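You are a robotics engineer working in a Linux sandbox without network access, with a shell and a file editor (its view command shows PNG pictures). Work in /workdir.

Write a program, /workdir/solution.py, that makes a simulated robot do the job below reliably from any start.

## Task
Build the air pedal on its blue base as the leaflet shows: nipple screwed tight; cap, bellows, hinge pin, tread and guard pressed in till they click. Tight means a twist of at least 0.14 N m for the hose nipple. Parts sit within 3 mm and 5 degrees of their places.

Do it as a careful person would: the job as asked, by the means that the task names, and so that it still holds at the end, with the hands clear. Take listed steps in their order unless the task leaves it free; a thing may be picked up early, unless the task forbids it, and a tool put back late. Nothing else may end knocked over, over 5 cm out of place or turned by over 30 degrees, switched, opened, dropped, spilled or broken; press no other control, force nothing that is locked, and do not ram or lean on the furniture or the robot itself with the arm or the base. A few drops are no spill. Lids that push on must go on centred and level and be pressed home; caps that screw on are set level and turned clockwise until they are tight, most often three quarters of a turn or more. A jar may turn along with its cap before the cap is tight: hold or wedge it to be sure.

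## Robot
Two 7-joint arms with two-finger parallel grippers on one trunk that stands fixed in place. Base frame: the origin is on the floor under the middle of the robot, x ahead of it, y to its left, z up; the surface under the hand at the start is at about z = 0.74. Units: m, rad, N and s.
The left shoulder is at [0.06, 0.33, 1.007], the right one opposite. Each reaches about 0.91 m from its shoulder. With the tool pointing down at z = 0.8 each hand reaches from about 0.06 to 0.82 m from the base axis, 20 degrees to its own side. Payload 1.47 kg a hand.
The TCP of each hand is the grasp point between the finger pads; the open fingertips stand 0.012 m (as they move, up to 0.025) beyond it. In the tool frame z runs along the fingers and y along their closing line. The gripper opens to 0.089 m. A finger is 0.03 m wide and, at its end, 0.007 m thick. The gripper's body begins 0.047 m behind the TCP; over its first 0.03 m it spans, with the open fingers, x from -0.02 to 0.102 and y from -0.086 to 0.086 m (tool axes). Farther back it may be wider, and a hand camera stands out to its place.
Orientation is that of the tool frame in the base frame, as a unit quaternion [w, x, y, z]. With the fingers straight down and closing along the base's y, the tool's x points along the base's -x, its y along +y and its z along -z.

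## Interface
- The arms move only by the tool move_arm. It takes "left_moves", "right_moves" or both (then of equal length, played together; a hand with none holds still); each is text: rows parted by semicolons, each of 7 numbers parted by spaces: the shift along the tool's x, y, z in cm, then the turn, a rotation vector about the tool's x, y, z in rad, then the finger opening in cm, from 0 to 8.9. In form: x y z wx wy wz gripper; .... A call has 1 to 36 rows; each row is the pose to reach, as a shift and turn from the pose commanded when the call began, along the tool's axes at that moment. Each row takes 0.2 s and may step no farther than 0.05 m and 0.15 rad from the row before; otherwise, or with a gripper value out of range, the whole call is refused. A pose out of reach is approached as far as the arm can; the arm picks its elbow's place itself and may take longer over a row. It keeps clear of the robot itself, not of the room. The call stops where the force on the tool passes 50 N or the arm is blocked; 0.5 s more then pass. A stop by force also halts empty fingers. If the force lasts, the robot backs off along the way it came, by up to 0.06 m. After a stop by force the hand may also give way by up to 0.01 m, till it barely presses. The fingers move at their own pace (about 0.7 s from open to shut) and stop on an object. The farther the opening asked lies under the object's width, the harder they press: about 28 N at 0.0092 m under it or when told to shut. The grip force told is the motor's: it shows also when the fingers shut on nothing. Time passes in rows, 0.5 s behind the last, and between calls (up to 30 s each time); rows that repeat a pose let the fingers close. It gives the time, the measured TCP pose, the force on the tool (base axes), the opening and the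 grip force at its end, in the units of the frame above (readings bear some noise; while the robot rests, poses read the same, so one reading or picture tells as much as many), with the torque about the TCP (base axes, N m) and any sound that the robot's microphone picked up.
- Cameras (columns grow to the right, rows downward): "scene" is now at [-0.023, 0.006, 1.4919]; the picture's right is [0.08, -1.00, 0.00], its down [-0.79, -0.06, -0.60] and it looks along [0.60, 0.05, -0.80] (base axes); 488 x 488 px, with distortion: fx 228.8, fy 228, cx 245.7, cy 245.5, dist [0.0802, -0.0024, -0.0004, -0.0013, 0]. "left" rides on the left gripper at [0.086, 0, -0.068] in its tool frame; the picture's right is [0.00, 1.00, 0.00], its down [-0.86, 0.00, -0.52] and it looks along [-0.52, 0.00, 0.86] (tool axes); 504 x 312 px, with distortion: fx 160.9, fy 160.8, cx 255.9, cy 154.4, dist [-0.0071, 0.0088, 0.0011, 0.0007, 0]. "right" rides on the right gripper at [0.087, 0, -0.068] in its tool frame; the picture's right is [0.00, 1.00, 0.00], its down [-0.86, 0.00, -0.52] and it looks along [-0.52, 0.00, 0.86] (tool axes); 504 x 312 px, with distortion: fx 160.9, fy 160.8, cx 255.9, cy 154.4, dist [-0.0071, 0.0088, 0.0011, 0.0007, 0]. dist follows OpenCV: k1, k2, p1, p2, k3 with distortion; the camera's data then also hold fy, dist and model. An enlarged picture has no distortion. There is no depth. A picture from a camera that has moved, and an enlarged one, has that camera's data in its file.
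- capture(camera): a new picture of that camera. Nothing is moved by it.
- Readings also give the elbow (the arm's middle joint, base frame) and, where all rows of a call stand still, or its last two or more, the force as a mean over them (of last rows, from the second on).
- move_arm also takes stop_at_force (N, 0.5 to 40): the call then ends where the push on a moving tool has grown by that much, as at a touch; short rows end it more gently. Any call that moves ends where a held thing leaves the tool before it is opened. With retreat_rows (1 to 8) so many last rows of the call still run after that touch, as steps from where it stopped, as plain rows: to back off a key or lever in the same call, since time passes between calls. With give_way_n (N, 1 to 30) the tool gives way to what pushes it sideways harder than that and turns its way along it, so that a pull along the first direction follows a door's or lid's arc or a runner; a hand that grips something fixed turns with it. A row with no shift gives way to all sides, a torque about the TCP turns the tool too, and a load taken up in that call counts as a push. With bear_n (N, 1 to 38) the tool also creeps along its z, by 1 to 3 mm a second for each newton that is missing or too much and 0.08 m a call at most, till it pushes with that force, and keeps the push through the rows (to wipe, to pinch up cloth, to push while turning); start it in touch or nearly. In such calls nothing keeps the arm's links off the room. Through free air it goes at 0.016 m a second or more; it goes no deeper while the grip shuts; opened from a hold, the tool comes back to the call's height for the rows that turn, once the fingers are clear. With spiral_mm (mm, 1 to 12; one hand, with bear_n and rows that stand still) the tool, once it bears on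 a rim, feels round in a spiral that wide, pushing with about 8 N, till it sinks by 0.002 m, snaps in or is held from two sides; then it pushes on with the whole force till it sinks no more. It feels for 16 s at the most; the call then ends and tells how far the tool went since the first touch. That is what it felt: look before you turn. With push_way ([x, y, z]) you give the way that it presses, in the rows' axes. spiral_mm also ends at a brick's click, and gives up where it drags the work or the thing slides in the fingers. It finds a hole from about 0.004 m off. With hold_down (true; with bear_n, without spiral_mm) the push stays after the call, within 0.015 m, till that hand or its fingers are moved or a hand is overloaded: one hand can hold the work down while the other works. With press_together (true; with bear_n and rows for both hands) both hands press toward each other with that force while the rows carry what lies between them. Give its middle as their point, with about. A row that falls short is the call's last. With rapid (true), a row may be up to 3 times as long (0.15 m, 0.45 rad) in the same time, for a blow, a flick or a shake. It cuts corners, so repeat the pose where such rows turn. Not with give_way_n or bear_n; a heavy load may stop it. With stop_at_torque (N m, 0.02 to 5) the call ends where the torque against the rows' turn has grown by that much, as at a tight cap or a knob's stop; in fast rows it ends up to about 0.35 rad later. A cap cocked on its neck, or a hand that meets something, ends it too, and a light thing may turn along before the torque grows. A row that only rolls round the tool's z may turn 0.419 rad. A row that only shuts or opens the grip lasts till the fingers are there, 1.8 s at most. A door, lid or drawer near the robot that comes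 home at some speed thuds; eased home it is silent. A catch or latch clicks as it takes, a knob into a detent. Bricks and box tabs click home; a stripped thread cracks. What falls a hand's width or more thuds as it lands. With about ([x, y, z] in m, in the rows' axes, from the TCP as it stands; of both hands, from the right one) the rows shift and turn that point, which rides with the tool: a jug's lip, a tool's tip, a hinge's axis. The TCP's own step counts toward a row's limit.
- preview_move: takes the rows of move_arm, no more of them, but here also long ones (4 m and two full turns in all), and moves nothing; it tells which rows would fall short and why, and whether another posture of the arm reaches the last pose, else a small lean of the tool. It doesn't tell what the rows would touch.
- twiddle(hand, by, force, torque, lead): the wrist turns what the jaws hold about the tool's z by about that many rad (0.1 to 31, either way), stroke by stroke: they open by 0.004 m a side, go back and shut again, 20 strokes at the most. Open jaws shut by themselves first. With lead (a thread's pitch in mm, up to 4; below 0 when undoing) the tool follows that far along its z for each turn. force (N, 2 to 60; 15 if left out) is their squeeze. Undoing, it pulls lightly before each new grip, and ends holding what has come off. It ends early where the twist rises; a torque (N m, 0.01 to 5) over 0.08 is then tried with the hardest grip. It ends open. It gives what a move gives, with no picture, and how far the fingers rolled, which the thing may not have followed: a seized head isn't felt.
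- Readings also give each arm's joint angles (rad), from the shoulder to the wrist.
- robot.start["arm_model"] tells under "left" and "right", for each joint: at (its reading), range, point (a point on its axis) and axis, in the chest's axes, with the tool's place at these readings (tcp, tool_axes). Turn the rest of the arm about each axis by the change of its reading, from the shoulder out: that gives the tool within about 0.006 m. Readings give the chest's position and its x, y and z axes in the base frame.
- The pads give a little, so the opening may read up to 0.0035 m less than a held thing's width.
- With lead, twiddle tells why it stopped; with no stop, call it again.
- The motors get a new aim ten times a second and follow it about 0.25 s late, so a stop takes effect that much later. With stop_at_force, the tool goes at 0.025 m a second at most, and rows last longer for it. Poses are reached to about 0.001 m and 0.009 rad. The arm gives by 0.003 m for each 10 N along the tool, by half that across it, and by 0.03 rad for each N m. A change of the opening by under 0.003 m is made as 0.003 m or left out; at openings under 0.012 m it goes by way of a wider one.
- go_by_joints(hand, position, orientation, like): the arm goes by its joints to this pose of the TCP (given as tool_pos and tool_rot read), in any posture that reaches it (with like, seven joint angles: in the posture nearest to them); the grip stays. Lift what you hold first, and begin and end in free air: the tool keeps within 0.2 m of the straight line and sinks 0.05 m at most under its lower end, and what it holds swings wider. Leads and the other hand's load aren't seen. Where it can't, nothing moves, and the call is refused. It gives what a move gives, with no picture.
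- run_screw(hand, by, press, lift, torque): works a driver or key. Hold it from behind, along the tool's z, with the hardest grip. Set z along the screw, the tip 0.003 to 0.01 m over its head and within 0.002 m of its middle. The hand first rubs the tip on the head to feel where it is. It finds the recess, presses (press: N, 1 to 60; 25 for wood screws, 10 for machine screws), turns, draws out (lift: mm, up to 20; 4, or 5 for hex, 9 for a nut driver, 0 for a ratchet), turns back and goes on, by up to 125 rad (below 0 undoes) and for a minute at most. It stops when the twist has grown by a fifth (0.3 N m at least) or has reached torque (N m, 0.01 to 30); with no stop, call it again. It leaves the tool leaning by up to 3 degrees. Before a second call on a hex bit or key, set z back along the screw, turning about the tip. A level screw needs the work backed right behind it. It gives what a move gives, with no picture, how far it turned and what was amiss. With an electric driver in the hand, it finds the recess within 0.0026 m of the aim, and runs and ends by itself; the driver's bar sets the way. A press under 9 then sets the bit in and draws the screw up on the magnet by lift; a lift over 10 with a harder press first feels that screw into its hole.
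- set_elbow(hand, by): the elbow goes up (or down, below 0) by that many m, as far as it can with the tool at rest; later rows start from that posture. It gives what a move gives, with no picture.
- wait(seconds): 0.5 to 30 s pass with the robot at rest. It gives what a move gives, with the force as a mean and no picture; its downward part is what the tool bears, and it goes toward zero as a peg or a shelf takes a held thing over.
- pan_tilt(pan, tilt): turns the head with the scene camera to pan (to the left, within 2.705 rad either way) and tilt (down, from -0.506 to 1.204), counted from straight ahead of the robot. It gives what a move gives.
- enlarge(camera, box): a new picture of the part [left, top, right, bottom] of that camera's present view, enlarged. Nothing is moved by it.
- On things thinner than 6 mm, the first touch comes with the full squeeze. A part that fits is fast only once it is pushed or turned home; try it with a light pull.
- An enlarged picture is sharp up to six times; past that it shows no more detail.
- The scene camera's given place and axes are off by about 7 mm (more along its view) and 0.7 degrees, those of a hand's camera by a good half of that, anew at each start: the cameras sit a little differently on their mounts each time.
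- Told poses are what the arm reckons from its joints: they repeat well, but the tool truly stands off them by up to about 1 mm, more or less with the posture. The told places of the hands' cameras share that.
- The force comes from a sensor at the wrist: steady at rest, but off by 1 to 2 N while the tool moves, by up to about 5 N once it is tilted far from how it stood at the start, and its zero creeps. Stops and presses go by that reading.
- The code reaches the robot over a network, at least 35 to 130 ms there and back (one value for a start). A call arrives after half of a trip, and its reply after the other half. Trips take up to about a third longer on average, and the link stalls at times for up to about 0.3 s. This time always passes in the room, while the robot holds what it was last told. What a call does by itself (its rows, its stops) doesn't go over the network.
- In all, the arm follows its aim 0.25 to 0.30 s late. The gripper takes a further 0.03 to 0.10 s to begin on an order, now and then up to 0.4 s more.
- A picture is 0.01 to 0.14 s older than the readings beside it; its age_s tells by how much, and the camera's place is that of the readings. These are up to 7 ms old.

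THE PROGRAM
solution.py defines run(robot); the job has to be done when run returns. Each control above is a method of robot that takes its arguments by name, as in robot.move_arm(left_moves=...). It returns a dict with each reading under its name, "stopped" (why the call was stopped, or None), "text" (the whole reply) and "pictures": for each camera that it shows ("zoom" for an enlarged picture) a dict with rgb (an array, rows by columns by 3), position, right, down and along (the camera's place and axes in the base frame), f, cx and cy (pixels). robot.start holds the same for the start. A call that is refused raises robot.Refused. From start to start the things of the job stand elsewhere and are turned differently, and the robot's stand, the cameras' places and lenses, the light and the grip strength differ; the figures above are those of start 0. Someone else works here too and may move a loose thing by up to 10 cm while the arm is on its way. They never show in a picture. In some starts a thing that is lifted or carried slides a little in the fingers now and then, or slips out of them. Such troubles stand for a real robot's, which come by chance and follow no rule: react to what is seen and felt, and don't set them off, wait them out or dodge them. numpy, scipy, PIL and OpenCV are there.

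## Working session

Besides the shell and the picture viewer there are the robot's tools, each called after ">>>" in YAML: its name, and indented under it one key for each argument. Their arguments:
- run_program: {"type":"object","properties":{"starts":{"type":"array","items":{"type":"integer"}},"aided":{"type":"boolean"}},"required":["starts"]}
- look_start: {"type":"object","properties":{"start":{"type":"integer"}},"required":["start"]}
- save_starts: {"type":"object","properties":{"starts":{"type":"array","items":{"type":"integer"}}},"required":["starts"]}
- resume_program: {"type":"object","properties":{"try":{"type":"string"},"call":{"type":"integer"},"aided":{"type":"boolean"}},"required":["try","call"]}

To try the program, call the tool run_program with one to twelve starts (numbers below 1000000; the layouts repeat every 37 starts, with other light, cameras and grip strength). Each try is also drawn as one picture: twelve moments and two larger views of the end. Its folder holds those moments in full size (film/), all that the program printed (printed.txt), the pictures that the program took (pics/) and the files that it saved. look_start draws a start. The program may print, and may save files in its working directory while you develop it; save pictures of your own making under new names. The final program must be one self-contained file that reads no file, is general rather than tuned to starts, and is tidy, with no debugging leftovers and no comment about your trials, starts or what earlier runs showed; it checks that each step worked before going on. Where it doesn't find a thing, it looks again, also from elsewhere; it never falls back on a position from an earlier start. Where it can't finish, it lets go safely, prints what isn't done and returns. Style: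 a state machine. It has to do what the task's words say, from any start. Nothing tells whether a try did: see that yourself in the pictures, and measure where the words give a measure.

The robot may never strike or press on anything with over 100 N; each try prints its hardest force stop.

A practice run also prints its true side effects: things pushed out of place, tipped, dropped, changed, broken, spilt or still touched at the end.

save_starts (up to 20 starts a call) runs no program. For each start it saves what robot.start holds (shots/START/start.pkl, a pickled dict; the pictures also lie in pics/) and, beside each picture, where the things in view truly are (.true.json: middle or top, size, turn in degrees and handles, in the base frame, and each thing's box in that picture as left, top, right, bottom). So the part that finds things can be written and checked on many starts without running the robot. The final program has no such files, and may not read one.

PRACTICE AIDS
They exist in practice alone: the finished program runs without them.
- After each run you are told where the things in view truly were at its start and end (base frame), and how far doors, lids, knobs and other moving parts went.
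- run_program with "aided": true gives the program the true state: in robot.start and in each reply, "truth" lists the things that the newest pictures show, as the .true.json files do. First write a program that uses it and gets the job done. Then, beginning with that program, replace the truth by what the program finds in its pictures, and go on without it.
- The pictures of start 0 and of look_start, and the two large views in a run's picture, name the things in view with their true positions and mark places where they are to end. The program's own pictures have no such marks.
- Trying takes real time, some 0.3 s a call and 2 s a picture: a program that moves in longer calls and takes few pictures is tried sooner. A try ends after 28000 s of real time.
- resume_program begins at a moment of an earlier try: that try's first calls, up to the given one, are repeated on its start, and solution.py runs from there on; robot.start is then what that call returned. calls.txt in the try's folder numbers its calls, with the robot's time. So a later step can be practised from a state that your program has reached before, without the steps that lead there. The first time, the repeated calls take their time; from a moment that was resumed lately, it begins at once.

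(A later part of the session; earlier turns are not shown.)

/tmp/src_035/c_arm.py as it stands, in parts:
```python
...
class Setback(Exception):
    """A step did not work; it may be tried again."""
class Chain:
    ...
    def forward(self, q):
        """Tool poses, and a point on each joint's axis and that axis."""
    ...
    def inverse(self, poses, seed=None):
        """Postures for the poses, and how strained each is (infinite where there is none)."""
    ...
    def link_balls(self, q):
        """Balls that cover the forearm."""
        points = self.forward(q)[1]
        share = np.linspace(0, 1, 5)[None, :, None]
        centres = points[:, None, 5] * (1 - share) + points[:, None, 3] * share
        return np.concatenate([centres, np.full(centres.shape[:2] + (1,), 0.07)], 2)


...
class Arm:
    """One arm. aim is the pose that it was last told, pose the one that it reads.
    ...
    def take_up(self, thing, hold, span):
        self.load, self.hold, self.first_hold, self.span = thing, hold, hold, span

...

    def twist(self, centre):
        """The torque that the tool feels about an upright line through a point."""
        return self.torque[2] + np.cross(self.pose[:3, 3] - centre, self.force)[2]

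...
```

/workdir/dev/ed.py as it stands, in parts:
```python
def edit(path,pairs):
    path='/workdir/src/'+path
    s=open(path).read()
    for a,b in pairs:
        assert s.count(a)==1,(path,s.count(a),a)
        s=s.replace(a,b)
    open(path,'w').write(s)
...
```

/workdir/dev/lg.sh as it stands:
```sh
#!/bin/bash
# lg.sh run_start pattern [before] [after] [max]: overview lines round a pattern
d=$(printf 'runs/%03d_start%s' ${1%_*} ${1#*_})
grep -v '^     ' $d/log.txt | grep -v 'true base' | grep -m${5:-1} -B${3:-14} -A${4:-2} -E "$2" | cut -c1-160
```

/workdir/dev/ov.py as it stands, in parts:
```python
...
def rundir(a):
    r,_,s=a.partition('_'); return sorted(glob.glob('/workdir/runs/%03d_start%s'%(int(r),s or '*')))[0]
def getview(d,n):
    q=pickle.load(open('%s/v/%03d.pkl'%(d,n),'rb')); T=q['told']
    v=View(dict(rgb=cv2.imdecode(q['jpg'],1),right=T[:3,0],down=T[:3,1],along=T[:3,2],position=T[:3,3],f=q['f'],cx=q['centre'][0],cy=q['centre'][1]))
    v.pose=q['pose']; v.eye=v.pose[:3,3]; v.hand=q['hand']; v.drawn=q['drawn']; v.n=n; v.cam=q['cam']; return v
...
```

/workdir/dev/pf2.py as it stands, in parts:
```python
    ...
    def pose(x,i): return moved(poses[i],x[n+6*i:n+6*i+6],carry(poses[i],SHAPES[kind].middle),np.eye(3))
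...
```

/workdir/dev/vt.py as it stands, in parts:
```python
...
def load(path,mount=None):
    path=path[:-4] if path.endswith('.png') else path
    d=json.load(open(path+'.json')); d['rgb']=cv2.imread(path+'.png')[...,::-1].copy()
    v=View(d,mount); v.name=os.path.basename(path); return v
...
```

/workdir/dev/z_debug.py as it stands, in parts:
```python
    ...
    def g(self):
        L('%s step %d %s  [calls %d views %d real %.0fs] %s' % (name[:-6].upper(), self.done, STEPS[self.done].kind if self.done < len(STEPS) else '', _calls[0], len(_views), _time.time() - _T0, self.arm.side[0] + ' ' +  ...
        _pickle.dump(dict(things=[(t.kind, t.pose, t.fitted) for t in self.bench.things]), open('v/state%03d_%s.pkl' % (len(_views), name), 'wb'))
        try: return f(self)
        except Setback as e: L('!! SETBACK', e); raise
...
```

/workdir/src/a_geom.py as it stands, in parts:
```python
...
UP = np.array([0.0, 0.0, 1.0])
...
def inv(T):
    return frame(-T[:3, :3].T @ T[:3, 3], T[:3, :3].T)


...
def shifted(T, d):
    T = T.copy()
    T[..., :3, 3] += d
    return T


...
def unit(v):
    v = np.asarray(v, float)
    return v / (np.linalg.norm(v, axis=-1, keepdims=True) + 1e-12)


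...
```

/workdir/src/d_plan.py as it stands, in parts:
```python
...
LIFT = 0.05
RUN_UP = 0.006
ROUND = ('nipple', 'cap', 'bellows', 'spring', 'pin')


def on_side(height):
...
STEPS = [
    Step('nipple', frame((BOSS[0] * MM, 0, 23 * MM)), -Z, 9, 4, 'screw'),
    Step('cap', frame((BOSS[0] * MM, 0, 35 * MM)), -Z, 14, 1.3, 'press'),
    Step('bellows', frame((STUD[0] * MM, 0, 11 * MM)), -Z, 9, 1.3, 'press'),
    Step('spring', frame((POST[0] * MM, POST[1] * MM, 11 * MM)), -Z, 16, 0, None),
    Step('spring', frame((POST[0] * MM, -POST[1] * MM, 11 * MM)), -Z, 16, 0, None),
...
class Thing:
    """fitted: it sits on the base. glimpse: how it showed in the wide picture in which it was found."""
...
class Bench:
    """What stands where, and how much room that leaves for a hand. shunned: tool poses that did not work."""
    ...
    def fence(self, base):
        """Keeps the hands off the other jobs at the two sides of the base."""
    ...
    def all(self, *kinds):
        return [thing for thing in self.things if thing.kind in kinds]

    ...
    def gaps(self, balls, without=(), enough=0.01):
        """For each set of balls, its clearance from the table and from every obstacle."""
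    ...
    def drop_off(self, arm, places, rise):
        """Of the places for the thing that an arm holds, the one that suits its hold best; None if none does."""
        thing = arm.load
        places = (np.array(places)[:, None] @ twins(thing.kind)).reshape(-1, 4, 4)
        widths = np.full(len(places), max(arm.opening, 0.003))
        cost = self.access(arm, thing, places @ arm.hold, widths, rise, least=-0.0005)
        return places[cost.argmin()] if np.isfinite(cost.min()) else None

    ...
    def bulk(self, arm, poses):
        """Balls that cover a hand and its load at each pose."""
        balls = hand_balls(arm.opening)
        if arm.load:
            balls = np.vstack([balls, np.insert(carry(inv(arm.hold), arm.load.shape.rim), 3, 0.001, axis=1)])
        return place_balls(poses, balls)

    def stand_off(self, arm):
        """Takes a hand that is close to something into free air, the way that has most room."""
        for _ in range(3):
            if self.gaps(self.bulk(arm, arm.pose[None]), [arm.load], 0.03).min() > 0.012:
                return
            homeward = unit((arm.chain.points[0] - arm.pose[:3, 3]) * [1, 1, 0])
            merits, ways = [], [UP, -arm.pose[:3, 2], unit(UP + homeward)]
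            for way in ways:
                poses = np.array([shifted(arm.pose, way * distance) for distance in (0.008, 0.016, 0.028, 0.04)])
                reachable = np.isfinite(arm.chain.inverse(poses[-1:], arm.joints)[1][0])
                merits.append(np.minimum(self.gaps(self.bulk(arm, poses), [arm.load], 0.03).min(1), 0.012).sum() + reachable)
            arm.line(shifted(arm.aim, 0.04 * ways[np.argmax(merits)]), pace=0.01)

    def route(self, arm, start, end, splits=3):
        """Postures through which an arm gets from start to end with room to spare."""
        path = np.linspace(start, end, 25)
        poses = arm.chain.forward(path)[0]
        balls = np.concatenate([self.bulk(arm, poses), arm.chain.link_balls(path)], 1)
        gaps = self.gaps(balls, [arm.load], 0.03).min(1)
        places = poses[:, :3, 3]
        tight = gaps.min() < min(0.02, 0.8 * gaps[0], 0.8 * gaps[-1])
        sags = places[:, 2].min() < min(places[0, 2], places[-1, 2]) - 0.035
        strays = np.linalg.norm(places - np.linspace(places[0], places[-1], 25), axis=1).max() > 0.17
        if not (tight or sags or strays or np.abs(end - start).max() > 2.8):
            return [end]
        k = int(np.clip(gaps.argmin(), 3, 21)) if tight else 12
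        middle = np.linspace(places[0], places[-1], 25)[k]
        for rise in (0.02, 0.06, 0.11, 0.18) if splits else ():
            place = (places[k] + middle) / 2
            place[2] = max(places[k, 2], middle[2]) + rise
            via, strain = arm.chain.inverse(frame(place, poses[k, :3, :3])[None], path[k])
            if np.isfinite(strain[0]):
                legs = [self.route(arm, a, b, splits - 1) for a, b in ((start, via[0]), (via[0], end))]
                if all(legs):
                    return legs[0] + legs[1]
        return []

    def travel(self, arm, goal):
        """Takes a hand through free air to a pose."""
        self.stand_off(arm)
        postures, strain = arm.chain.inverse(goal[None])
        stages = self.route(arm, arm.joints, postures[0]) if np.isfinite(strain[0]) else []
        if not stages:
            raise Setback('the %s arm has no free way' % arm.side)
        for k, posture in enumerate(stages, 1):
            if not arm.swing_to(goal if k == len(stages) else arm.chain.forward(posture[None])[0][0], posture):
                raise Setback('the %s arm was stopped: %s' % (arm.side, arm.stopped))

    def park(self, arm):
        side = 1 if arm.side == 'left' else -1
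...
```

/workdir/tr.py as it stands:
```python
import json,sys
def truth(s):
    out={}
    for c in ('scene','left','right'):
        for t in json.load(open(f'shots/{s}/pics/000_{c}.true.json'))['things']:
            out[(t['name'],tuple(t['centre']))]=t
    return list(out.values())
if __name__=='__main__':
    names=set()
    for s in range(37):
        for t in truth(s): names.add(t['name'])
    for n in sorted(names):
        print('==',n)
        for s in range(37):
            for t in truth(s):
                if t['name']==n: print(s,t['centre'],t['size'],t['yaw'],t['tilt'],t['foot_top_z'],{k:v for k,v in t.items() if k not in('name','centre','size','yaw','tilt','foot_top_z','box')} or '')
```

```bash
cd /workdir && cat dev/ld.py | head -20; cat > /tmp/t.py <<'E'
import sys; sys.argv=sys.argv[:1]
exec(open('/workdir/dev/rt.py').read())
np.set_printoptions(precision=3,suppress=True,linewidth=160)
d=rundir('38_7'); st=pickle.load(open(d+'/v/state066_seat_state.pkl','rb')); start=pickle.load(open(d+'/start.pkl','rb'))
class R: pass
R.start=start
arm=Arm(R,'right'); b=Bench(); b.things=[Thing(k,p) for k,p,f in st['things']]
for t,(k,p,f) in zip(b.things,st['things']): t.fitted=f
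b.base=b.all('base')[0]; b.fence(b.base)
v=getview(d,65); P=v.hand[0].copy(); P[:3,3]=(0.8414,-0.2905,0.8323)
sp=[t for t in b.all('spring') if not t.fitted][0]
arm.pose=arm.aim=P; arm.opening=0.0168; q,s=arm.chain.inverse(P[None]); arm.joints=q[0]; print(q,s)
arm.take_up(sp,inv(sp.pose)@P,0.0168)
print('gap',b.gaps(b.bulk(arm,P[None]),[sp],0.03), [k for k,_,_ in st['things']]); print(b.all('leaflet')[0].pose)
seat=b.base.pose@STEPS[4].seat; rise=UP*0.051
place=b.drop_off(arm,[seat],rise); goal=shifted(place,rise)@arm.hold
q2,s2=arm.chain.inverse(goal[None]); print(q2,s2)
path=np.linspace(q[0],q2[0],25); poses=arm.chain.forward(path)[0]
balls=np.concatenate([b.bulk(arm,poses),arm.chain.link_balls(path)],1); g=b.gaps(balls,[sp],0.03); print(g.min(1),g.argmin(1))
print(b.route(arm,q[0],q2[0]))
E
python3 /tmp/t.py
```

```text
import sys,json,glob,os,pickle,time
sys.path.insert(0,'/workdir')
for f in sorted(glob.glob('/workdir/src/[a-y]_*.py')): exec(compile(open(f).read(),f,'exec'))
np.set_printoptions(precision=4,suppress=True,linewidth=170)
class Fake:
    class Refused(Exception): pass
    def __init__(s,n): s.start=pickle.load(open(f'/workdir/shots/{n}/start.pkl','rb'))
exec(open('/workdir/dev/truthpose.py').read())
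from tr import truth
_s=open('/workdir/dev/vt.py').read(); exec(_s[_s.index('def load'):])
def dataset(): return {int(f.split('start')[1].split('/')[0]):pickle.load(open(f,'rb')) for f in sorted(glob.glob('/workdir/runs/032_*/data.pkl'))}
if os.path.exists('/tmp/m.png'): os.remove('/tmp/m.png')
def mkview(l,mount=None):
    v=View(l['data'],mount); v.name=l['tag']
    if l['cam']!='scene':
        seat=np.array([[0,-0.8555,-0.5178,0.0868],[1,0,0,0.0003],[0,-0.5178,0.8555,-0.068],[0,0,0,1]])
        w={'nipple':24.4,'cap':14.8,'bellows':44,'spring':16.6,'pin':16,'treadle':58,'tread':48,'guard':3}.get(l['tag'],71)
        v.hand=(v.told@inv(seat),w*MM+0.018)
    return v
def tbase(d):
[[-0.076  1.09   0.095  0.89   0.365  0.856  2.111]] [0.226]
gap [[0.05  0.03  0.03  0.03  0.03  0.03  0.03  0.015 0.03  0.03  0.03  0.03  0.03  0.03  0.03  0.03  0.03  0.03 ]] ['base', 'leaflet', 'board', 'guard', 'treadle', 'tread', 'bellows', 'pin', 'nipple', 'cap', 'spring', 'spring', 'rest']
[[ 1.    -0.011  0.     0.785]
 [ 0.011  1.     0.001 -0.041]
 [-0.    -0.001  1.     0.74 ]
 [ 0.     0.     0.     1.   ]]
[[ 0.428  0.709  0.259  1.444 -0.691  1.232 -1.009]] [0.024]
[ 0.015 -0.002 -0.007 -0.008 -0.005 -0.002  0.004  0.011  0.019  0.017  0.018  0.021  0.027  0.03   0.03   0.03   0.028  0.024  0.018  0.017  0.02   0.025
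  0.023  0.021  0.022] [ 7  7  7  7  7  7  7  7  7  7  7  7  7  1  1  1  6 14 14 15 15 15 16 16 16]
[]
```

```bash
cd /workdir && python3 - <<'E'
import sys; sys.path.insert(0,'dev')
from ed import *
edit('d_plan.py',[
("""        for rise in (0.02, 0.06, 0.11, 0.18) if splits else ():
            place = (places[k] + middle) / 2
""","""        for rise, retreat in DETOURS if splits else ():
            place = (places[k] + middle) / 2 + retreat * arm.homeward(middle)
"""),
("""RUN_UP = 0.006
""","""RUN_UP = 0.006
# Ways round an obstacle: so far up, and so far toward the robot.
DETOURS = ((0.02, 0), (0.06, 0), (0.04, 0.06), (0.11, 0), (0.06, 0.14), (0.18, 0))
"""),
("""    def stand_off(self, arm):
        \"\"\"Takes a hand that is close to something into free air, the way that has most room.\"\"\"
        for _ in range(3):
            if self.gaps(self.bulk(arm, arm.pose[None]), [arm.load], 0.03).min() > 0.012:
                return
            homeward = unit((arm.chain.points[0] - arm.pose[:3, 3]) * [1, 1, 0])
            merits, ways = [], [UP, -arm.pose[:3, 2], unit(UP + homeward)]
            for way in ways:
                poses = np.array([shifted(arm.pose, way * distance) for distance in (0.008, 0.016, 0.028, 0.04)])
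                reachable = np.isfinite(arm.chain.inverse(poses[-1:], arm.joints)[1][0])
                merits.append(np.minimum(self.gaps(self.bulk(arm, poses), [arm.load], 0.03).min(1), 0.012).sum() + reachable)
""","""    def stand_off(self, arm, room=0.012):
        \"\"\"Takes a hand that is close to something into free air, the way that has most room.\"\"\"
        def gaps(poses):
            return np.minimum(self.gaps(self.bulk(arm, poses), [arm.load], room + 0.02).min(1), room)
        for _ in range(3):
            if gaps(arm.pose[None])[0] >= room:
                return
            merits, ways = [], [UP, -arm.pose[:3, 2], unit(UP + arm.homeward(arm.pose[:3, 3]))]
            for way in ways:
                poses = np.array([shifted(arm.pose, way * distance) for distance in (0.008, 0.016, 0.028, 0.04)])
                merits.append(gaps(poses).sum() + np.isfinite(arm.chain.inverse(poses[-1:], arm.joints)[1][0]))
"""),
("""        self.stand_off(arm)
        postures, strain = arm.chain.inverse(goal[None])
        stages = self.route(arm, arm.joints, postures[0]) if np.isfinite(strain[0]) else []
        if not stages:
            raise Setback('the %s arm has no free way' % arm.side)
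""","""        postures, strain = arm.chain.inverse(goal[None])
        for room in (0.012, 0.06) if np.isfinite(strain[0]) else ():
            self.stand_off(arm, room)
            stages = self.route(arm, arm.joints, postures[0])
            if stages:
                break
        else:
            raise Setback('the %s arm has no free way' % arm.side)
"""),
])
edit('c_arm.py',[("""    def twist(self, centre):""","""    def homeward(self, point):
        \"\"\"The level direction from a point to the shoulder.\"\"\"
        return unit((self.chain.points[0] - point) * [1, 1, 0])

    def twist(self, centre):""")])
E
cat >> /tmp/t.py <<'E'
E
time python3 /tmp/t.py | tail -4; tail -n +30 dev/planall.py
```

```text
[[ 0.428  0.709  0.259  1.444 -0.691  1.232 -1.009]] [0.024]
[ 0.015 -0.002 -0.007 -0.008 -0.005 -0.002  0.004  0.011  0.019  0.017  0.018  0.021  0.027  0.03   0.03   0.03   0.028  0.024  0.018  0.017  0.02   0.025
  0.023  0.021  0.022] [ 7  7  7  7  7  7  7  7  7  7  7  7  7  1  1  1  6 14 14 15 15 15 16 16 16]
[array([-0.103,  0.651,  0.103,  1.465,  0.434,  0.743,  1.982]), array([-0.086,  0.71 ,  0.105,  1.364,  0.381,  0.795,  1.921]), array([-0.026,  0.973,  0.11 ,  0.886,  0.223,  1.046,  1.747]), array([ 0.428,  0.709,  0.259,  1.444, -0.691,  1.232, -1.009])]
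        t.pose=seat; t.fitted=True
        try:
            if st.fasten=='screw': a,ps,sw=b.stroke(arms,t,seat); o+=' s%s%d/%d'%(a.side[0],np.degrees(sw),np.degrees(angle(ps[:3,2],-UP)))
            if st.fasten=='press':
                a,T=b.tips_at(pl,t,carry(shifted(seat,-st.way*0.0053),[0,0,t.shape.corners[:,2].max()]),st.way,0.0 if kind in('cap','pin') else 0.013); o+=' p%d'%np.degrees(angle(T[:3,2],-UP)+0.01) if T[2,2]>-0.99 else ''
            if kind=='pin': a,T=b.tips_at(arms[:1],base,carry(base.pose,np.array([-74,37,28])*MM),-Y,0.013); o+=' b'+desc(T)[5:8]
        except Setback as e: o+=' NOFAST'
        out.append(o)
    return '|'.join(out)
if __name__=='__main__':
  for s in map(int,sys.argv[1:]):
    r=Fake(s); arms=[Arm(r,'left'),Arm(r,'right')]; b,base=world(s); t0=time.time(); o=dry(b,arms)
    print(s,'%.0fs'%(time.time()-t0),o,flush=True)
real	0m2.066s
user	0m2.151s
sys	0m0.104s
```

```bash
cd /workdir && dev/lg.sh 38_14 'treadle does not go' 42 22
```

```text
   base v69 left [0.76] at [593.6 -48.8 740.1] -0.0 moved [-0.0 0.1 -0.1][0.0 0.0 -0.0]
   refine v69 sits spring 0.87 [0.2 -0.0 1.8][0.3 0.2 0.0]
SURVEY step 5 treadle  [calls 274 views 70 real 880s] l tilt 28 yaw 112 cam^
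   base v70 scene [0.81] at [594.1 -48.2 740.2] 0.0 moved [0.6 0.6 0.1][-0.0 0.0 0.1]
TAKE step 5 treadle  [calls 275 views 72 real 886s] l tilt 0 yaw 90 camv
   plan treadle left cost 0.05 w 58 tilt 0 yaw -170 camv 
    ~ true treadle [636.0 90.0 753.0] yaw -81.0 tilt 0 mine [638.3 91.5 753.0]
   seek v72 left treadle 1.05 at [635.8 90.4 753.3] moved [-2.6 -1.1 0.3][0.0 -0.2 -0.1]
    ~ true treadle [636.0 90.0 753.0] yaw -81.0 tilt 0 mine [635.8 90.4 753.3]
   refine v73 take_state treadle 0.74 [-0.6 -0.5 -0.5][-0.0 -0.1 -0.0]
   refine v73 take_state treadle 0.71 [0.1 -0.3 -0.2][-0.1 0.1 -0.0]
SEAT step 5 treadle  [calls 283 views 74 real 903s] l tilt 0 yaw -170 camv
    ~ true treadle [571.0 -48.0 835.0] yaw -90.0 tilt 0 mine [571.1 -48.4 834.9]
   load v74 treadle 0.83/0.83 in tool [0.2 -0.8 -0.3][0.0 -0.0 0.0]
   base v74 left [0.76] at [593.7 -48.6 740.1] -0.0 moved [-0.4 -0.4 -0.1][-0.1 0.0 -0.0]
    ~ true treadle [570.0 -49.0 805.0] yaw -90.0 tilt 0 mine [570.1 -48.0 805.7]
   load v75 treadle 0.73/0.73 in tool [0.0 0.2 -0.0][0.0 0.1 0.0]
   base v75 left [0.82] at [593.6 -48.8 739.9] -0.0 moved [-0.1 -0.2 -0.2][0.0 -0.0 -0.0]
   push depth 41.0 limit 4 -> went 23.9 side [1.3 0.1 0.0] force 4.6 clicks 1
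   short 9.0 off [1.2 -0.2 -0.1][-0.2 0.1 0.3]
   short 9.5 off [1.2 -0.2 -0.3][-0.3 0.3 0.2]
   push depth 41.0 limit 4 -> went 25.6 side [1.7 -0.5 0.0] force 7.1 clicks 1
   short 7.7 off [0.0 -1.0 0.5][0.2 -0.6 -0.1]
   short 8.1 off [-0.0 -1.0 0.3][0.2 -0.4 -0.2]
   push depth 41.0 limit 4 -> went 24.3 side [0.6 -0.3 0.0] force 8.2 clicks 1
   short 8.0 off [2.0 -0.3 0.3][0.0 -0.4 -0.0]
   short 8.7 off [2.1 -0.2 0.0][0.0 -0.0 -0.0]
   push depth 41.0 limit 4 -> went 24.9 side [0.8 -0.8 0.0] force 7.1 clicks 1
   short 7.2 off [1.0 0.3 0.8][0.0 -0.9 -0.0]
   short 8.0 off [1.1 0.3 0.4][0.2 -0.5 -0.0]
   push depth 41.0 limit 4 -> went 25.1 side [0.9 0.2 0.0] force 4.5 clicks 1
   short 8.3 off [1.1 -0.6 0.2][0.0 -0.3 -0.0]
   short 9.0 off [1.4 -0.6 -0.2][0.0 0.2 0.1]
   push depth 41.0 limit 4 -> went 24.3 side [2.2 -0.4 0.0] force 7.4 clicks 1
   short 7.9 off [-0.4 -0.1 0.3][0.2 -0.4 0.1]
   short 8.3 off [-0.2 -0.3 0.1][0.3 -0.1 -0.0]
   push depth 41.0 limit 4 -> went 24.0 side [-0.9 -0.5 0.0] force 4.7 clicks 1
   short 8.9 off [2.9 -0.9 -0.2][0.3 0.2 -0.1]
   short 8.9 off [2.9 -0.9 -0.2][0.3 0.2 -0.1]
   push depth 41.0 limit 4 -> went 23.8 side [0.5 0.5 0.0] force 4.7 clicks 1
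   short 8.7 off [0.6 0.1 0.0][0.2 -0.0 -0.0]
   short 9.3 off [1.0 0.0 -0.3][0.1 0.3 -0.0]
!! SETBACK the treadle does not go in
RECOVER step 5 treadle  [calls 387 views 76 real 1154s] l tilt 0 yaw -179 camv
PUT_DOWN step 5 treadle  [calls 390 views 76 real 1159s] l tilt 0 yaw -179 camv
SURVEY step 5 treadle  [calls 396 views 76 real 1178s] l tilt 0 yaw 60 camv
   base v76 scene [0.82] at [594.1 -48.1 740.2] 0.0 moved [0.5 0.6 0.3][0.1 -0.0 0.1]
   seek v78 scene treadle 0.92 at [420.3 92.4 753.1] moved [0.3 0.1 0.0][0.0 0.0 0.3]
TAKE step 5 treadle  [calls 397 views 79 real 1187s] l tilt 0 yaw 89 camv
   plan treadle left cost 0.08 w 58 tilt 0 yaw 60 camv 
    ~ true treadle [420.0 90.0 753.0] yaw 150.0 tilt 0 mine [420.3 92.4 753.1]
   seek v79 left treadle 1.05 at [419.4 90.1 753.1] moved [-1.0 -2.3 0.0][-0.0 -0.0 -0.2]
    ~ true treadle [420.0 90.0 753.0] yaw 150.0 tilt 0 mine [419.4 90.1 753.1]
   refine v80 take_state treadle 0.78 [-0.0 0.8 -0.1][0.2 -0.1 0.0]
   refine v80 take_state treadle 0.71 [-0.1 0.3 0.3][0.2 -0.0 0.0]
SEAT step 5 treadle  [calls 405 views 81 real 1208s] l tilt 0 yaw 60 camv
    ~ true treadle [571.0 -48.0 835.0] yaw -90.0 tilt 0 mine [570.8 -48.3 835.6]
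   load v81 treadle 0.78/0.78 in tool [0.1 -0.1 -0.1][0.0 0.1 -0.0]
   base v81 left [0.78] at [593.8 -49.0 739.9] -0.1 moved [-0.3 -0.8 -0.3][-0.1 0.0 -0.2]
    ~ true treadle [570.0 -49.0 804.0] yaw -90.0 tilt 0 mine [569.8 -48.8 804.5]
   load v82 treadle 0.78/0.78 in tool [-0.1 -0.3 -0.2][0.0 0.2 -0.0]
   base v82 left [0.80] at [593.7 -49.0 739.9] -0.1 moved [-0.1 -0.0 -0.0][0.0 -0.0 0.1]
   push depth 41.0 limit 4 -> went 31.9 side [-0.2 -0.2 0.0] force 5.6 clicks 1
   short 0.8 off [0.4 0.4 -0.1][0.0 0.1 0.0]
CONFIRM step 5 treadle  [calls 425 views 83 real 1252s] l tilt 0 yaw -179 camv
```

```bash
cd /workdir && grep -A17 'base v75 left' runs/038_start14/log.txt | tail -7 | cut -c1-120;  grep -A22 'base v82 left' runs/038_start14/log.txt | tail -13 | cut -c1-120; dev/lg.sh 38_14 'SURVEY step 5' 24 0 | grep -E 'short|sits|push|true spring \[6'; python3 dev/ov.py 38_14 2 1.3 75 82 69 76
```

```text
   push depth 41.0 limit 4 -> went 23.9 side [1.3 0.1 0.0] force 4.6 clicks 1
   short 9.0 off [1.2 -0.2 -0.1][-0.2 0.1 0.3]
      t: 544.4 l r1 p[575.6 -49.2 800.3] F[-0.4 -0.6 0.7] M[0.12 -0.09 0.01] o58.0/28  
   short 9.5 off [1.2 -0.2 -0.3][-0.3 0.3 0.2]
      t: 545.9 l r4 p[575.5 -48.5 822.9] F[-0.3 -0.8 -0.7] M[0.12 -0.04 0.00] o58.0/28  
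      t: 547.0 l r2 p[572.4 -49.7 825.0] F[-0.1 -0.6 -0.6] M[0.08 -0.01 0.00] o58.0/28  
      t: 547.9 l r1 p[572.5 -49.8 821.3] F[-0.1 -0.7 -0.6] M[0.11 0.00 0.00] o58.0/28  
      t: 688.7 l r1 p[562.6 -49.1 797.6] F[-0.6 -0.7 -0.6] M[0.10 -0.08 0.01] o58.0/28  
      t: 689.6 l r1 p[562.6 -49.1 793.7] F[-0.4 -0.4 -0.4] M[0.05 -0.05 0.00] o58.0/28  
      t: 690.5 l r1 p[562.5 -49.0 791.9] F[-0.2 -0.5 -0.1] M[0.07 -0.03 0.01] o58.0/28  
      t: 691.4 l r1 p[562.5 -49.0 791.8] F[-2.5 1.2 5.1] M[0.10 0.06 -0.01] o58.0/28  
   push depth 41.0 limit 4 -> went 31.9 side [-0.2 -0.2 0.0] force 5.6 clicks 1
   short 0.8 off [0.4 0.4 -0.1][0.0 0.1 0.0]
      t: 692.3 l r1 p[562.5 -49.1 791.8] F[-0.3 -0.5 0.6] M[0.05 0.00 0.01] o58.0/28  
      t: 693.4 l r1 p[562.5 -49.0 791.9] F[-0.4 -0.7 0.1] M[0.10 -0.07 0.00] o75.7/0  
      t: 695.5 l r7 p[563.2 -49.1 856.8] F[-0.5 -0.8 0.1] M[0.11 -0.06 0.00] o75.7/0  
CONFIRM step 5 treadle  [calls 425 views 83 real 1252s] l tilt 0 yaw -179 camv
    ~ true treadle [571.0 -49.0 772.0] yaw -90.0 tilt 0 mine [570.7 -48.7 772.5]
    ~ true base [594.0 -49.0 763.0] yaw -90.0 tilt 0 
   base v83 left [0.76] at [593.5 -48.8 739.9] -0.0 moved [-0.2 0.2 0.1][0.0 -0.0 0.0]
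    ~ true spring [608.0 -36.0 766.0] yaw 117.0 tilt 0 mine [457.4 -31.4 754.8]
    ~ true spring [608.0 -36.0 766.0] yaw 117.0 tilt 0 mine [457.3 -32.5 755.1]
    ~ true spring [608.0 -36.0 766.0] yaw 117.0 tilt 0 mine [608.0 -61.3 817.0]
    ~ true spring [609.0 -61.0 816.0] yaw 111.0 tilt 1 mine [608.0 -61.3 817.0]
    ~ true spring [608.0 -36.0 766.0] yaw 117.0 tilt 0 mine [608.0 -61.2 786.9]
    ~ true spring [609.0 -61.0 786.0] yaw 111.0 tilt 1 mine [608.0 -61.2 786.9]
   push depth 29.0 limit 4 -> went 19.7 side [0.7 -0.2 0.0] force 6.5 clicks 1
   short 1.1 off [0.2 -0.5 -0.0][-0.1 0.1 0.0]
    ~ true spring [608.0 -36.0 766.0] yaw 117.0 tilt 0 mine [607.7 -62.4 767.0]
    ~ true spring [608.0 -62.0 766.0] yaw 110.0 tilt 0 mine [607.7 -62.4 767.0]
   refine v69 sits spring 0.87 [0.2 -0.0 1.8][0.3 0.2 0.0]
```

View /tmp/m.png

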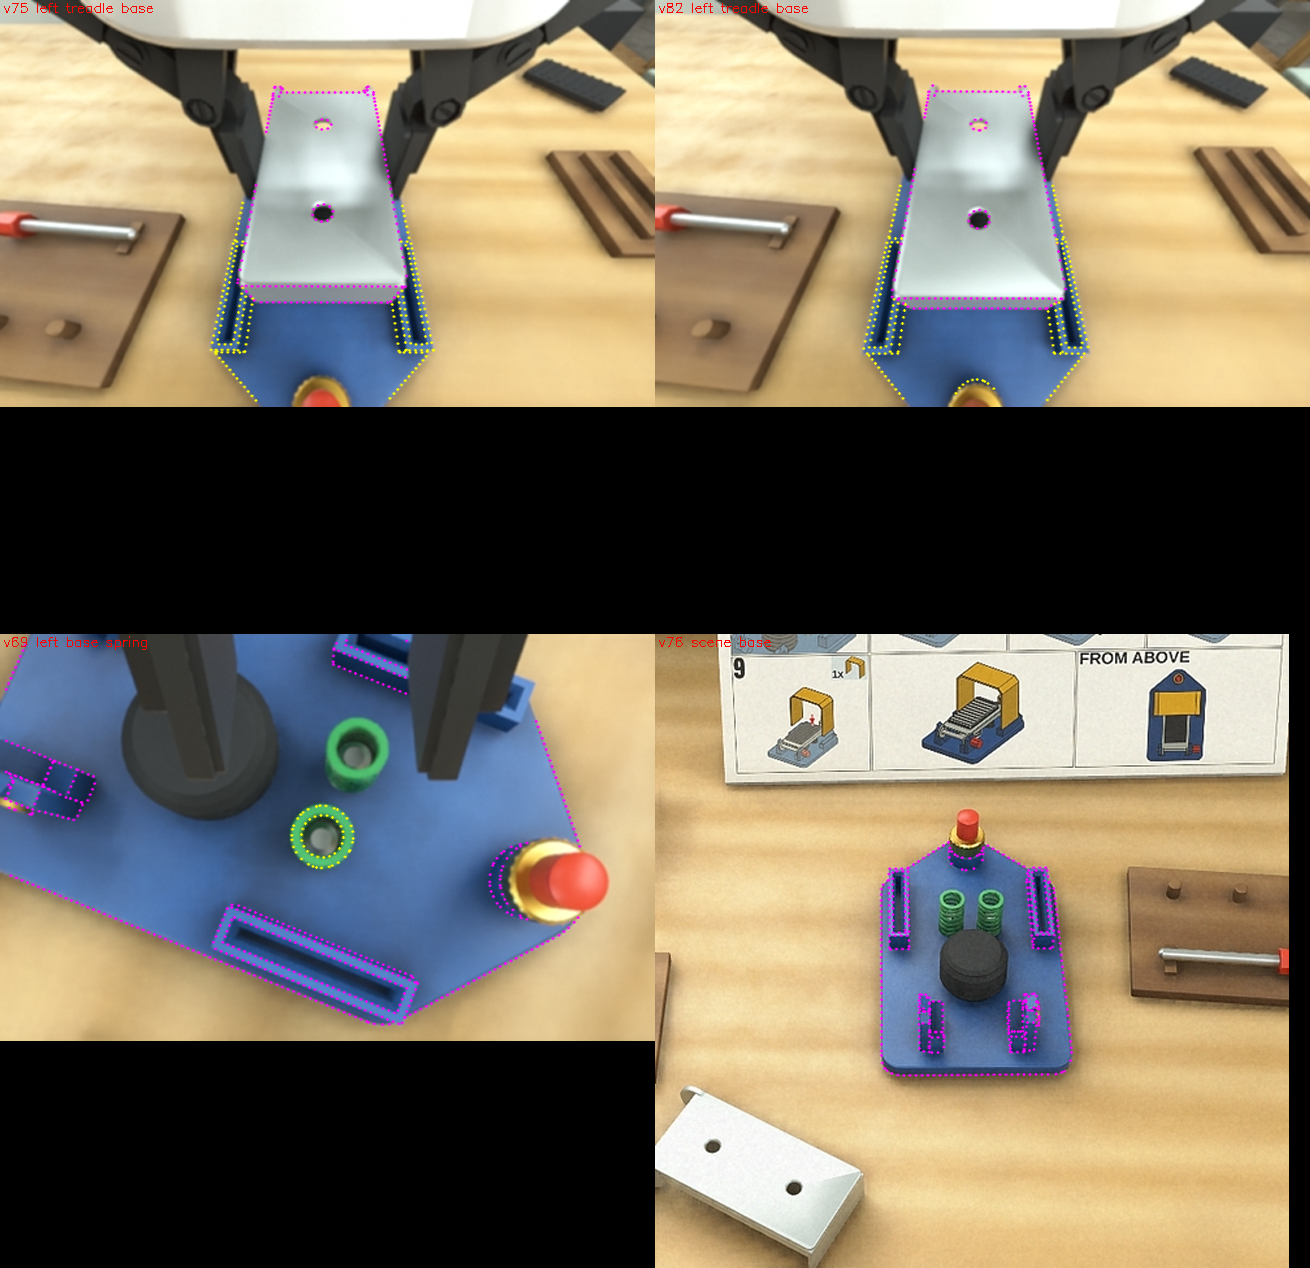

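```bash
cd /workdir && grep -A130 'base v75 left' runs/038_start14/log.txt | grep -B3 'push depth' | cut -c1-120; for s in 4 6 9 11 12 13 15 17 26 35; do echo $s; grep -A40 'load v.* treadle' runs/038_start$s/log.txt | grep -m1 -B5 -A1 'push depth' | cut -c1-110 | awk '{printf "%s%s", ($1=="t:" ? $7" "$8" "$9" "$10"  " : ($1=="short"? $0"\n":"")), ""}'; done
```

```text
      t: 541.8 l r1 p[574.6 -48.9 802.8] F[-0.3 -0.7 -0.5] M[0.10 -0.03 0.00] o58.0/28  
      t: 542.6 l r1 p[574.6 -49.0 800.3] F[-0.2 -0.7 0.2] M[0.11 -0.05 0.01] o58.0/28  
      t: 543.5 l r1 p[575.5 -49.3 800.0] F[-1.4 0.5 3.9] M[0.19 -0.17 0.06] o58.0/28  
   push depth 41.0 limit 4 -> went 23.9 side [1.3 0.1 0.0] force 4.6 clicks 1
--
      t: 554.2 l r1 p[572.9 -50.1 800.8] F[-0.2 -0.6 -0.4] M[0.09 -0.02 0.00] o58.0/28  
      t: 555.1 l r1 p[573.6 -50.0 799.6] F[1.2 -0.9 2.5] M[0.14 0.03 0.01] o58.0/28  
      t: 556.0 l r1 p[574.1 -50.2 799.4] F[-0.6 0.5 6.5] M[0.29 -0.25 0.05] o58.0/28  
   push depth 41.0 limit 4 -> went 25.6 side [1.7 -0.5 0.0] force 7.1 clicks 1
--
      t: 566.9 l r1 p[575.9 -49.3 800.5] F[0.1 -0.8 -0.6] M[0.11 0.02 0.00] o58.0/28  
      t: 567.8 l r1 p[576.0 -49.4 799.5] F[-1.4 0.2 3.0] M[0.19 -0.04 0.06] o58.0/28  
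      t: 568.9 l r1 p[576.1 -49.5 799.5] F[-2.1 1.4 7.3] M[0.29 -0.11 0.03] o58.0/27  
   push depth 41.0 limit 4 -> went 24.3 side [0.6 -0.3 0.0] force 8.2 clicks 1
--
      t: 579.7 l r1 p[573.8 -48.6 800.0] F[0.0 -0.8 -0.8] M[0.07 0.01 0.01] o58.0/28  
      t: 580.6 l r1 p[574.2 -48.7 799.6] F[-0.5 0.0 2.8] M[0.15 -0.17 0.03] o58.0/28  
      t: 581.5 l r1 p[575.0 -48.9 799.2] F[-1.3 0.3 6.6] M[0.21 -0.16 0.07] o58.0/28  
   push depth 41.0 limit 4 -> went 24.9 side [0.8 -0.8 0.0] force 7.1 clicks 1
--
      t: 593.3 l r1 p[574.7 -49.7 802.9] F[-0.4 -0.4 -0.4] M[0.05 -0.04 0.00] o58.0/28  
      t: 594.1 l r1 p[574.6 -49.6 800.5] F[0.0 -0.6 -0.6] M[0.08 0.00 0.00] o58.0/28  
      t: 595.0 l r1 p[575.3 -49.8 799.6] F[-0.8 0.1 3.7] M[0.21 -0.15 0.06] o58.0/28  
   push depth 41.0 limit 4 -> went 25.1 side [0.9 0.2 0.0] force 4.5 clicks 1
--
      t: 605.9 l r1 p[572.0 -49.0 801.0] F[1.1 -0.9 1.3] M[0.14 0.09 -0.01] o58.0/28  
      t: 606.8 l r1 p[573.0 -49.4 799.7] F[2.2 -0.8 3.1] M[0.20 0.04 -0.03] o58.0/28  
      t: 607.7 l r1 p[573.7 -49.3 799.4] F[1.3 0.0 6.7] M[0.26 -0.14 0.04] o58.0/28  
   push depth 41.0 limit 4 -> went 24.3 side [2.2 -0.4 0.0] force 7.4 clicks 1
--
      t: 617.7 l r1 p[578.3 -50.0 803.4] F[-0.1 -0.7 -0.5] M[0.10 0.00 0.00] o58.0/28  
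      t: 618.6 l r1 p[577.5 -50.1 800.8] F[-0.5 -0.3 -0.7] M[0.15 -0.02 -0.05] o58.0/28  
      t: 619.5 l r1 p[577.2 -50.1 799.8] F[-2.5 0.6 4.0] M[0.16 0.29 -0.06] o58.0/27  
   push depth 41.0 limit 4 -> went 24.0 side [-0.9 -0.5 0.0] force 4.7 clicks 1
--
      t: 629.4 l r1 p[574.4 -49.1 803.2] F[-0.4 -0.7 -0.4] M[0.10 -0.05 0.01] o58.0/28  
      t: 630.3 l r1 p[574.5 -49.0 800.3] F[-0.3 -0.6 -0.2] M[0.08 -0.04 0.01] o58.0/28  
      t: 631.2 l r1 p[574.9 -49.1 799.8] F[-1.3 0.1 3.8] M[0.20 -0.18 0.06] o58.0/28  
   push depth 41.0 limit 4 -> went 23.8 side [0.5 0.5 0.0] force 4.7 clicks 1
4
799.8] F[0.1 0.0 -0.5]  797.3] F[0.3 -0.1 -0.7]  793.6] F[0.3 -0.2 -0.6]  791.3] F[0.1 -0.3 0.1]  791.1] F[-1.4 -1.0 4.8]     short 0.1 off [0.6 0.4 -0.2][0.1 0.2 -0.2]
6
802.2] F[-1.1 0.4 0.4]  799.8] F[-1.1 0.4 0.2]  796.7] F[-1.0 0.3 0.4]  794.3] F[-0.9 0.2 0.2]  793.8] F[-1.9 1.3 4.3]     short 0.5 off [0.7 0.2 -0.3][-0.1 0.3 -0.0]
9
802.6] F[-0.5 0.3 0.0]  800.4] F[-0.7 0.0 -0.4]  797.0] F[-0.3 0.1 0.1]  794.1] F[-0.1 0.0 0.4]  793.7] F[-0.9 0.7 4.3]     short -0.2 off [0.6 0.1 -0.0][-0.3 0.0 0.3]
11
800.8] F[-0.1 0.2 -1.3]  797.6] F[-0.5 0.5 -1.0]  795.4] F[0.2 0.1 -1.0]  792.4] F[0.3 0.0 -0.6]  791.9] F[-0.6 0.9 3.1]     short -0.1 off [0.1 -0.3 -0.1][0.1 0.1 -0.2]
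12
800.1] F[-0.5 0.7 -0.7]  797.1] F[-0.4 0.6 -0.5]  794.3] F[-0.2 0.7 -0.3]  791.4] F[0.0 0.3 0.3]  791.1] F[-2.0 1.5 4.7]     short 0.3 off [0.6 0.1 -0.4][-0.3 0.5 0.3]
13
797.9] F[0.3 -0.9 -1.9]  794.6] F[0.0 -0.7 -1.8]  792.1] F[0.0 -0.7 -1.8]  791.2] F[0.0 0.7 2.4]  791.2] F[-1.4 1.7 6.3]     short 0.1 off [0.2 -0.5 -0.3][-0.0 0.3 -0.1]
15
800.4] F[0.1 -0.5 -0.7]  797.3] F[0.1 -0.5 -0.7]  794.6] F[0.0 -0.6 -0.7]  791.8] F[0.1 -0.5 -0.7]  791.0] F[-0.9 0.5 3.7]     short 0.1 off [0.1 -0.4 -0.4][-0.4 0.4 -0.3]
17
799.8] F[-0.2 0.1 -0.5]  796.1] F[-0.2 -0.2 -0.6]  793.8] F[-0.3 0.0 -0.7]  790.9] F[-0.1 -0.4 0.5]  790.7] F[0.1 -0.1 4.6]     short 0.0 off [0.3 0.2 -0.1][-0.4 0.1 -0.2]
26
800.4] F[0.7 0.1 -1.0]  797.8] F[0.6 0.4 -1.0]  794.4] F[0.8 0.4 -1.0]  792.1] F[1.5 0.1 0.1]  791.7] F[2.0 0.6 4.6]     short 0.4 off [0.7 0.2 -0.4][-0.3 0.4 -0.2]
35
800.5] F[-0.2 -0.1 -0.7]  797.3] F[0.1 -0.1 -0.9]  794.2] F[-0.2 -0.3 -0.9]  791.4] F[0.3 -0.2 -0.6]  791.0] F[-0.6 0.4 3.5]     short -0.1 off [0.6 -0.1 0.1][0.0 -0.1 -0.2]
```

```bash
cd /workdir && grep -A12 'RECOVER step 5' runs/038_start14/log.txt | cut -c1-130; grep -A12 'base v75 left' runs/038_start14/log.txt | cut -c1-130; grep -B6 'SEAT step 5' runs/038_start14/log.txt | head -7 | cut -c1-130
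```

```text
RECOVER step 5 treadle  [calls 387 views 76 real 1154s] l tilt 0 yaw -179 camv
      t: 635.5 l r1 p[576.9 -50.7 824.5] F[-0.4 -0.6 -0.5] M[0.08 -0.05 0.00] o58.0/28  
      t: 637.3 l r5 p[576.3 -50.1 864.4] F[-0.4 -0.7 -0.6] M[0.10 -0.05 0.00] o58.0/28  
      t: 638.2 r r1 p[329.8 -469.9 980.1] F[0.3 -0.6 -0.9] M[0.11 0.05 0.02] o0.0/23  
PUT_DOWN step 5 treadle  [calls 390 views 76 real 1159s] l tilt 0 yaw -179 camv
      t: 641.6 l J p[417.5 86.4 822.6] F[-0.7 -0.8 -0.8] M[0.12 -0.10 0.00] o58.0/28  
      t: 642.7 l r2 p[417.5 86.6 822.3] F[-0.5 -0.8 -0.8] M[0.12 -0.07 0.00] o58.0/28  
      t: 645.6 l r11 p[417.7 86.5 780.5] F[-0.6 -1.1 0.7] M[0.07 -0.04 0.02] o58.0/28 STOP stopped in row 11 (left hand): the forc
      t: 646.5 l r1 p[417.6 86.5 780.5] F[-0.8 -0.6 0.8] M[0.04 -0.06 -0.01] o58.0/28  
      t: 647.6 l r1 p[417.6 86.5 780.5] F[-0.6 -0.7 0.6] M[0.11 -0.08 0.00] o75.7/0  
      t: 649.7 l r7 p[417.7 86.7 845.2] F[-0.5 -0.7 0.2] M[0.10 -0.09 0.01] o75.7/0  
SURVEY step 5 treadle  [calls 396 views 76 real 1178s] l tilt 0 yaw 60 camv
      t: 651.8 l J p[329.6 469.9 980.3] F[-0.7 -0.7 0.4] M[0.11 -0.09 0.01] o75.7/0  
   base v75 left [0.82] at [593.6 -48.8 739.9] -0.0 moved [-0.1 -0.2 -0.2][0.0 -0.0 -0.0]
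      t: 535.5 l r2 p[574.2 -49.4 823.9] F[-0.5 -0.7 -0.7] M[0.10 -0.05 0.00] o58.0/28  
      t: 536.4 l r1 p[574.2 -49.4 821.3] F[-0.2 -0.4 -0.6] M[0.06 -0.02 0.00] o58.0/28  
      t: 537.3 l r1 p[574.6 -49.5 817.6] F[0.0 -0.7 -0.7] M[0.09 0.01 0.00] o58.0/28  
      t: 538.2 l r1 p[574.5 -49.3 815.0] F[0.1 -0.5 -0.5] M[0.07 0.03 0.01] o58.0/27  
      t: 539.1 l r1 p[574.5 -49.3 811.2] F[0.0 -0.6 -0.6] M[0.09 0.01 0.00] o58.0/28  
      t: 540.0 l r1 p[574.5 -49.5 808.9] F[-0.3 -0.5 -0.7] M[0.07 -0.03 0.01] o58.0/27  
      t: 540.9 l r1 p[574.7 -49.2 805.7] F[-0.2 -0.5 -0.4] M[0.07 -0.04 0.00] o58.0/27  
      t: 541.8 l r1 p[574.6 -48.9 802.8] F[-0.3 -0.7 -0.5] M[0.10 -0.03 0.00] o58.0/28  
      t: 542.6 l r1 p[574.6 -49.0 800.3] F[-0.2 -0.7 0.2] M[0.11 -0.05 0.01] o58.0/28  
      t: 543.5 l r1 p[575.5 -49.3 800.0] F[-1.4 0.5 3.9] M[0.19 -0.17 0.06] o58.0/28  
   push depth 41.0 limit 4 -> went 23.9 side [1.3 0.1 0.0] force 4.6 clicks 1
   short 9.0 off [1.2 -0.2 -0.1][-0.2 0.1 0.3]
   refine v73 take_state treadle 0.74 [-0.6 -0.5 -0.5][-0.0 -0.1 -0.0]
   refine v73 take_state treadle 0.71 [0.1 -0.3 -0.2][-0.1 0.1 -0.0]
      t: 523.4 l r1 p[640.9 90.4 798.6] F[-0.1 -0.6 0.3] M[0.09 -0.01 0.00] o76.4/0  
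      t: 526.1 l r10 p[640.0 91.0 772.6] F[-0.4 -0.4 0.2] M[0.06 -0.05 0.00] o76.4/0  
      t: 527.4 l r1 p[640.0 91.0 772.7] F[-0.3 -0.5 0.3] M[0.04 -0.05 -0.01] o58.0/28  
      t: 529.1 l r5 p[639.5 91.7 822.3] F[0.0 -0.5 -0.9] M[0.07 0.02 0.00] o58.0/28  
SEAT step 5 treadle  [calls 283 views 74 real 903s] l tilt 0 yaw -170 camv
```

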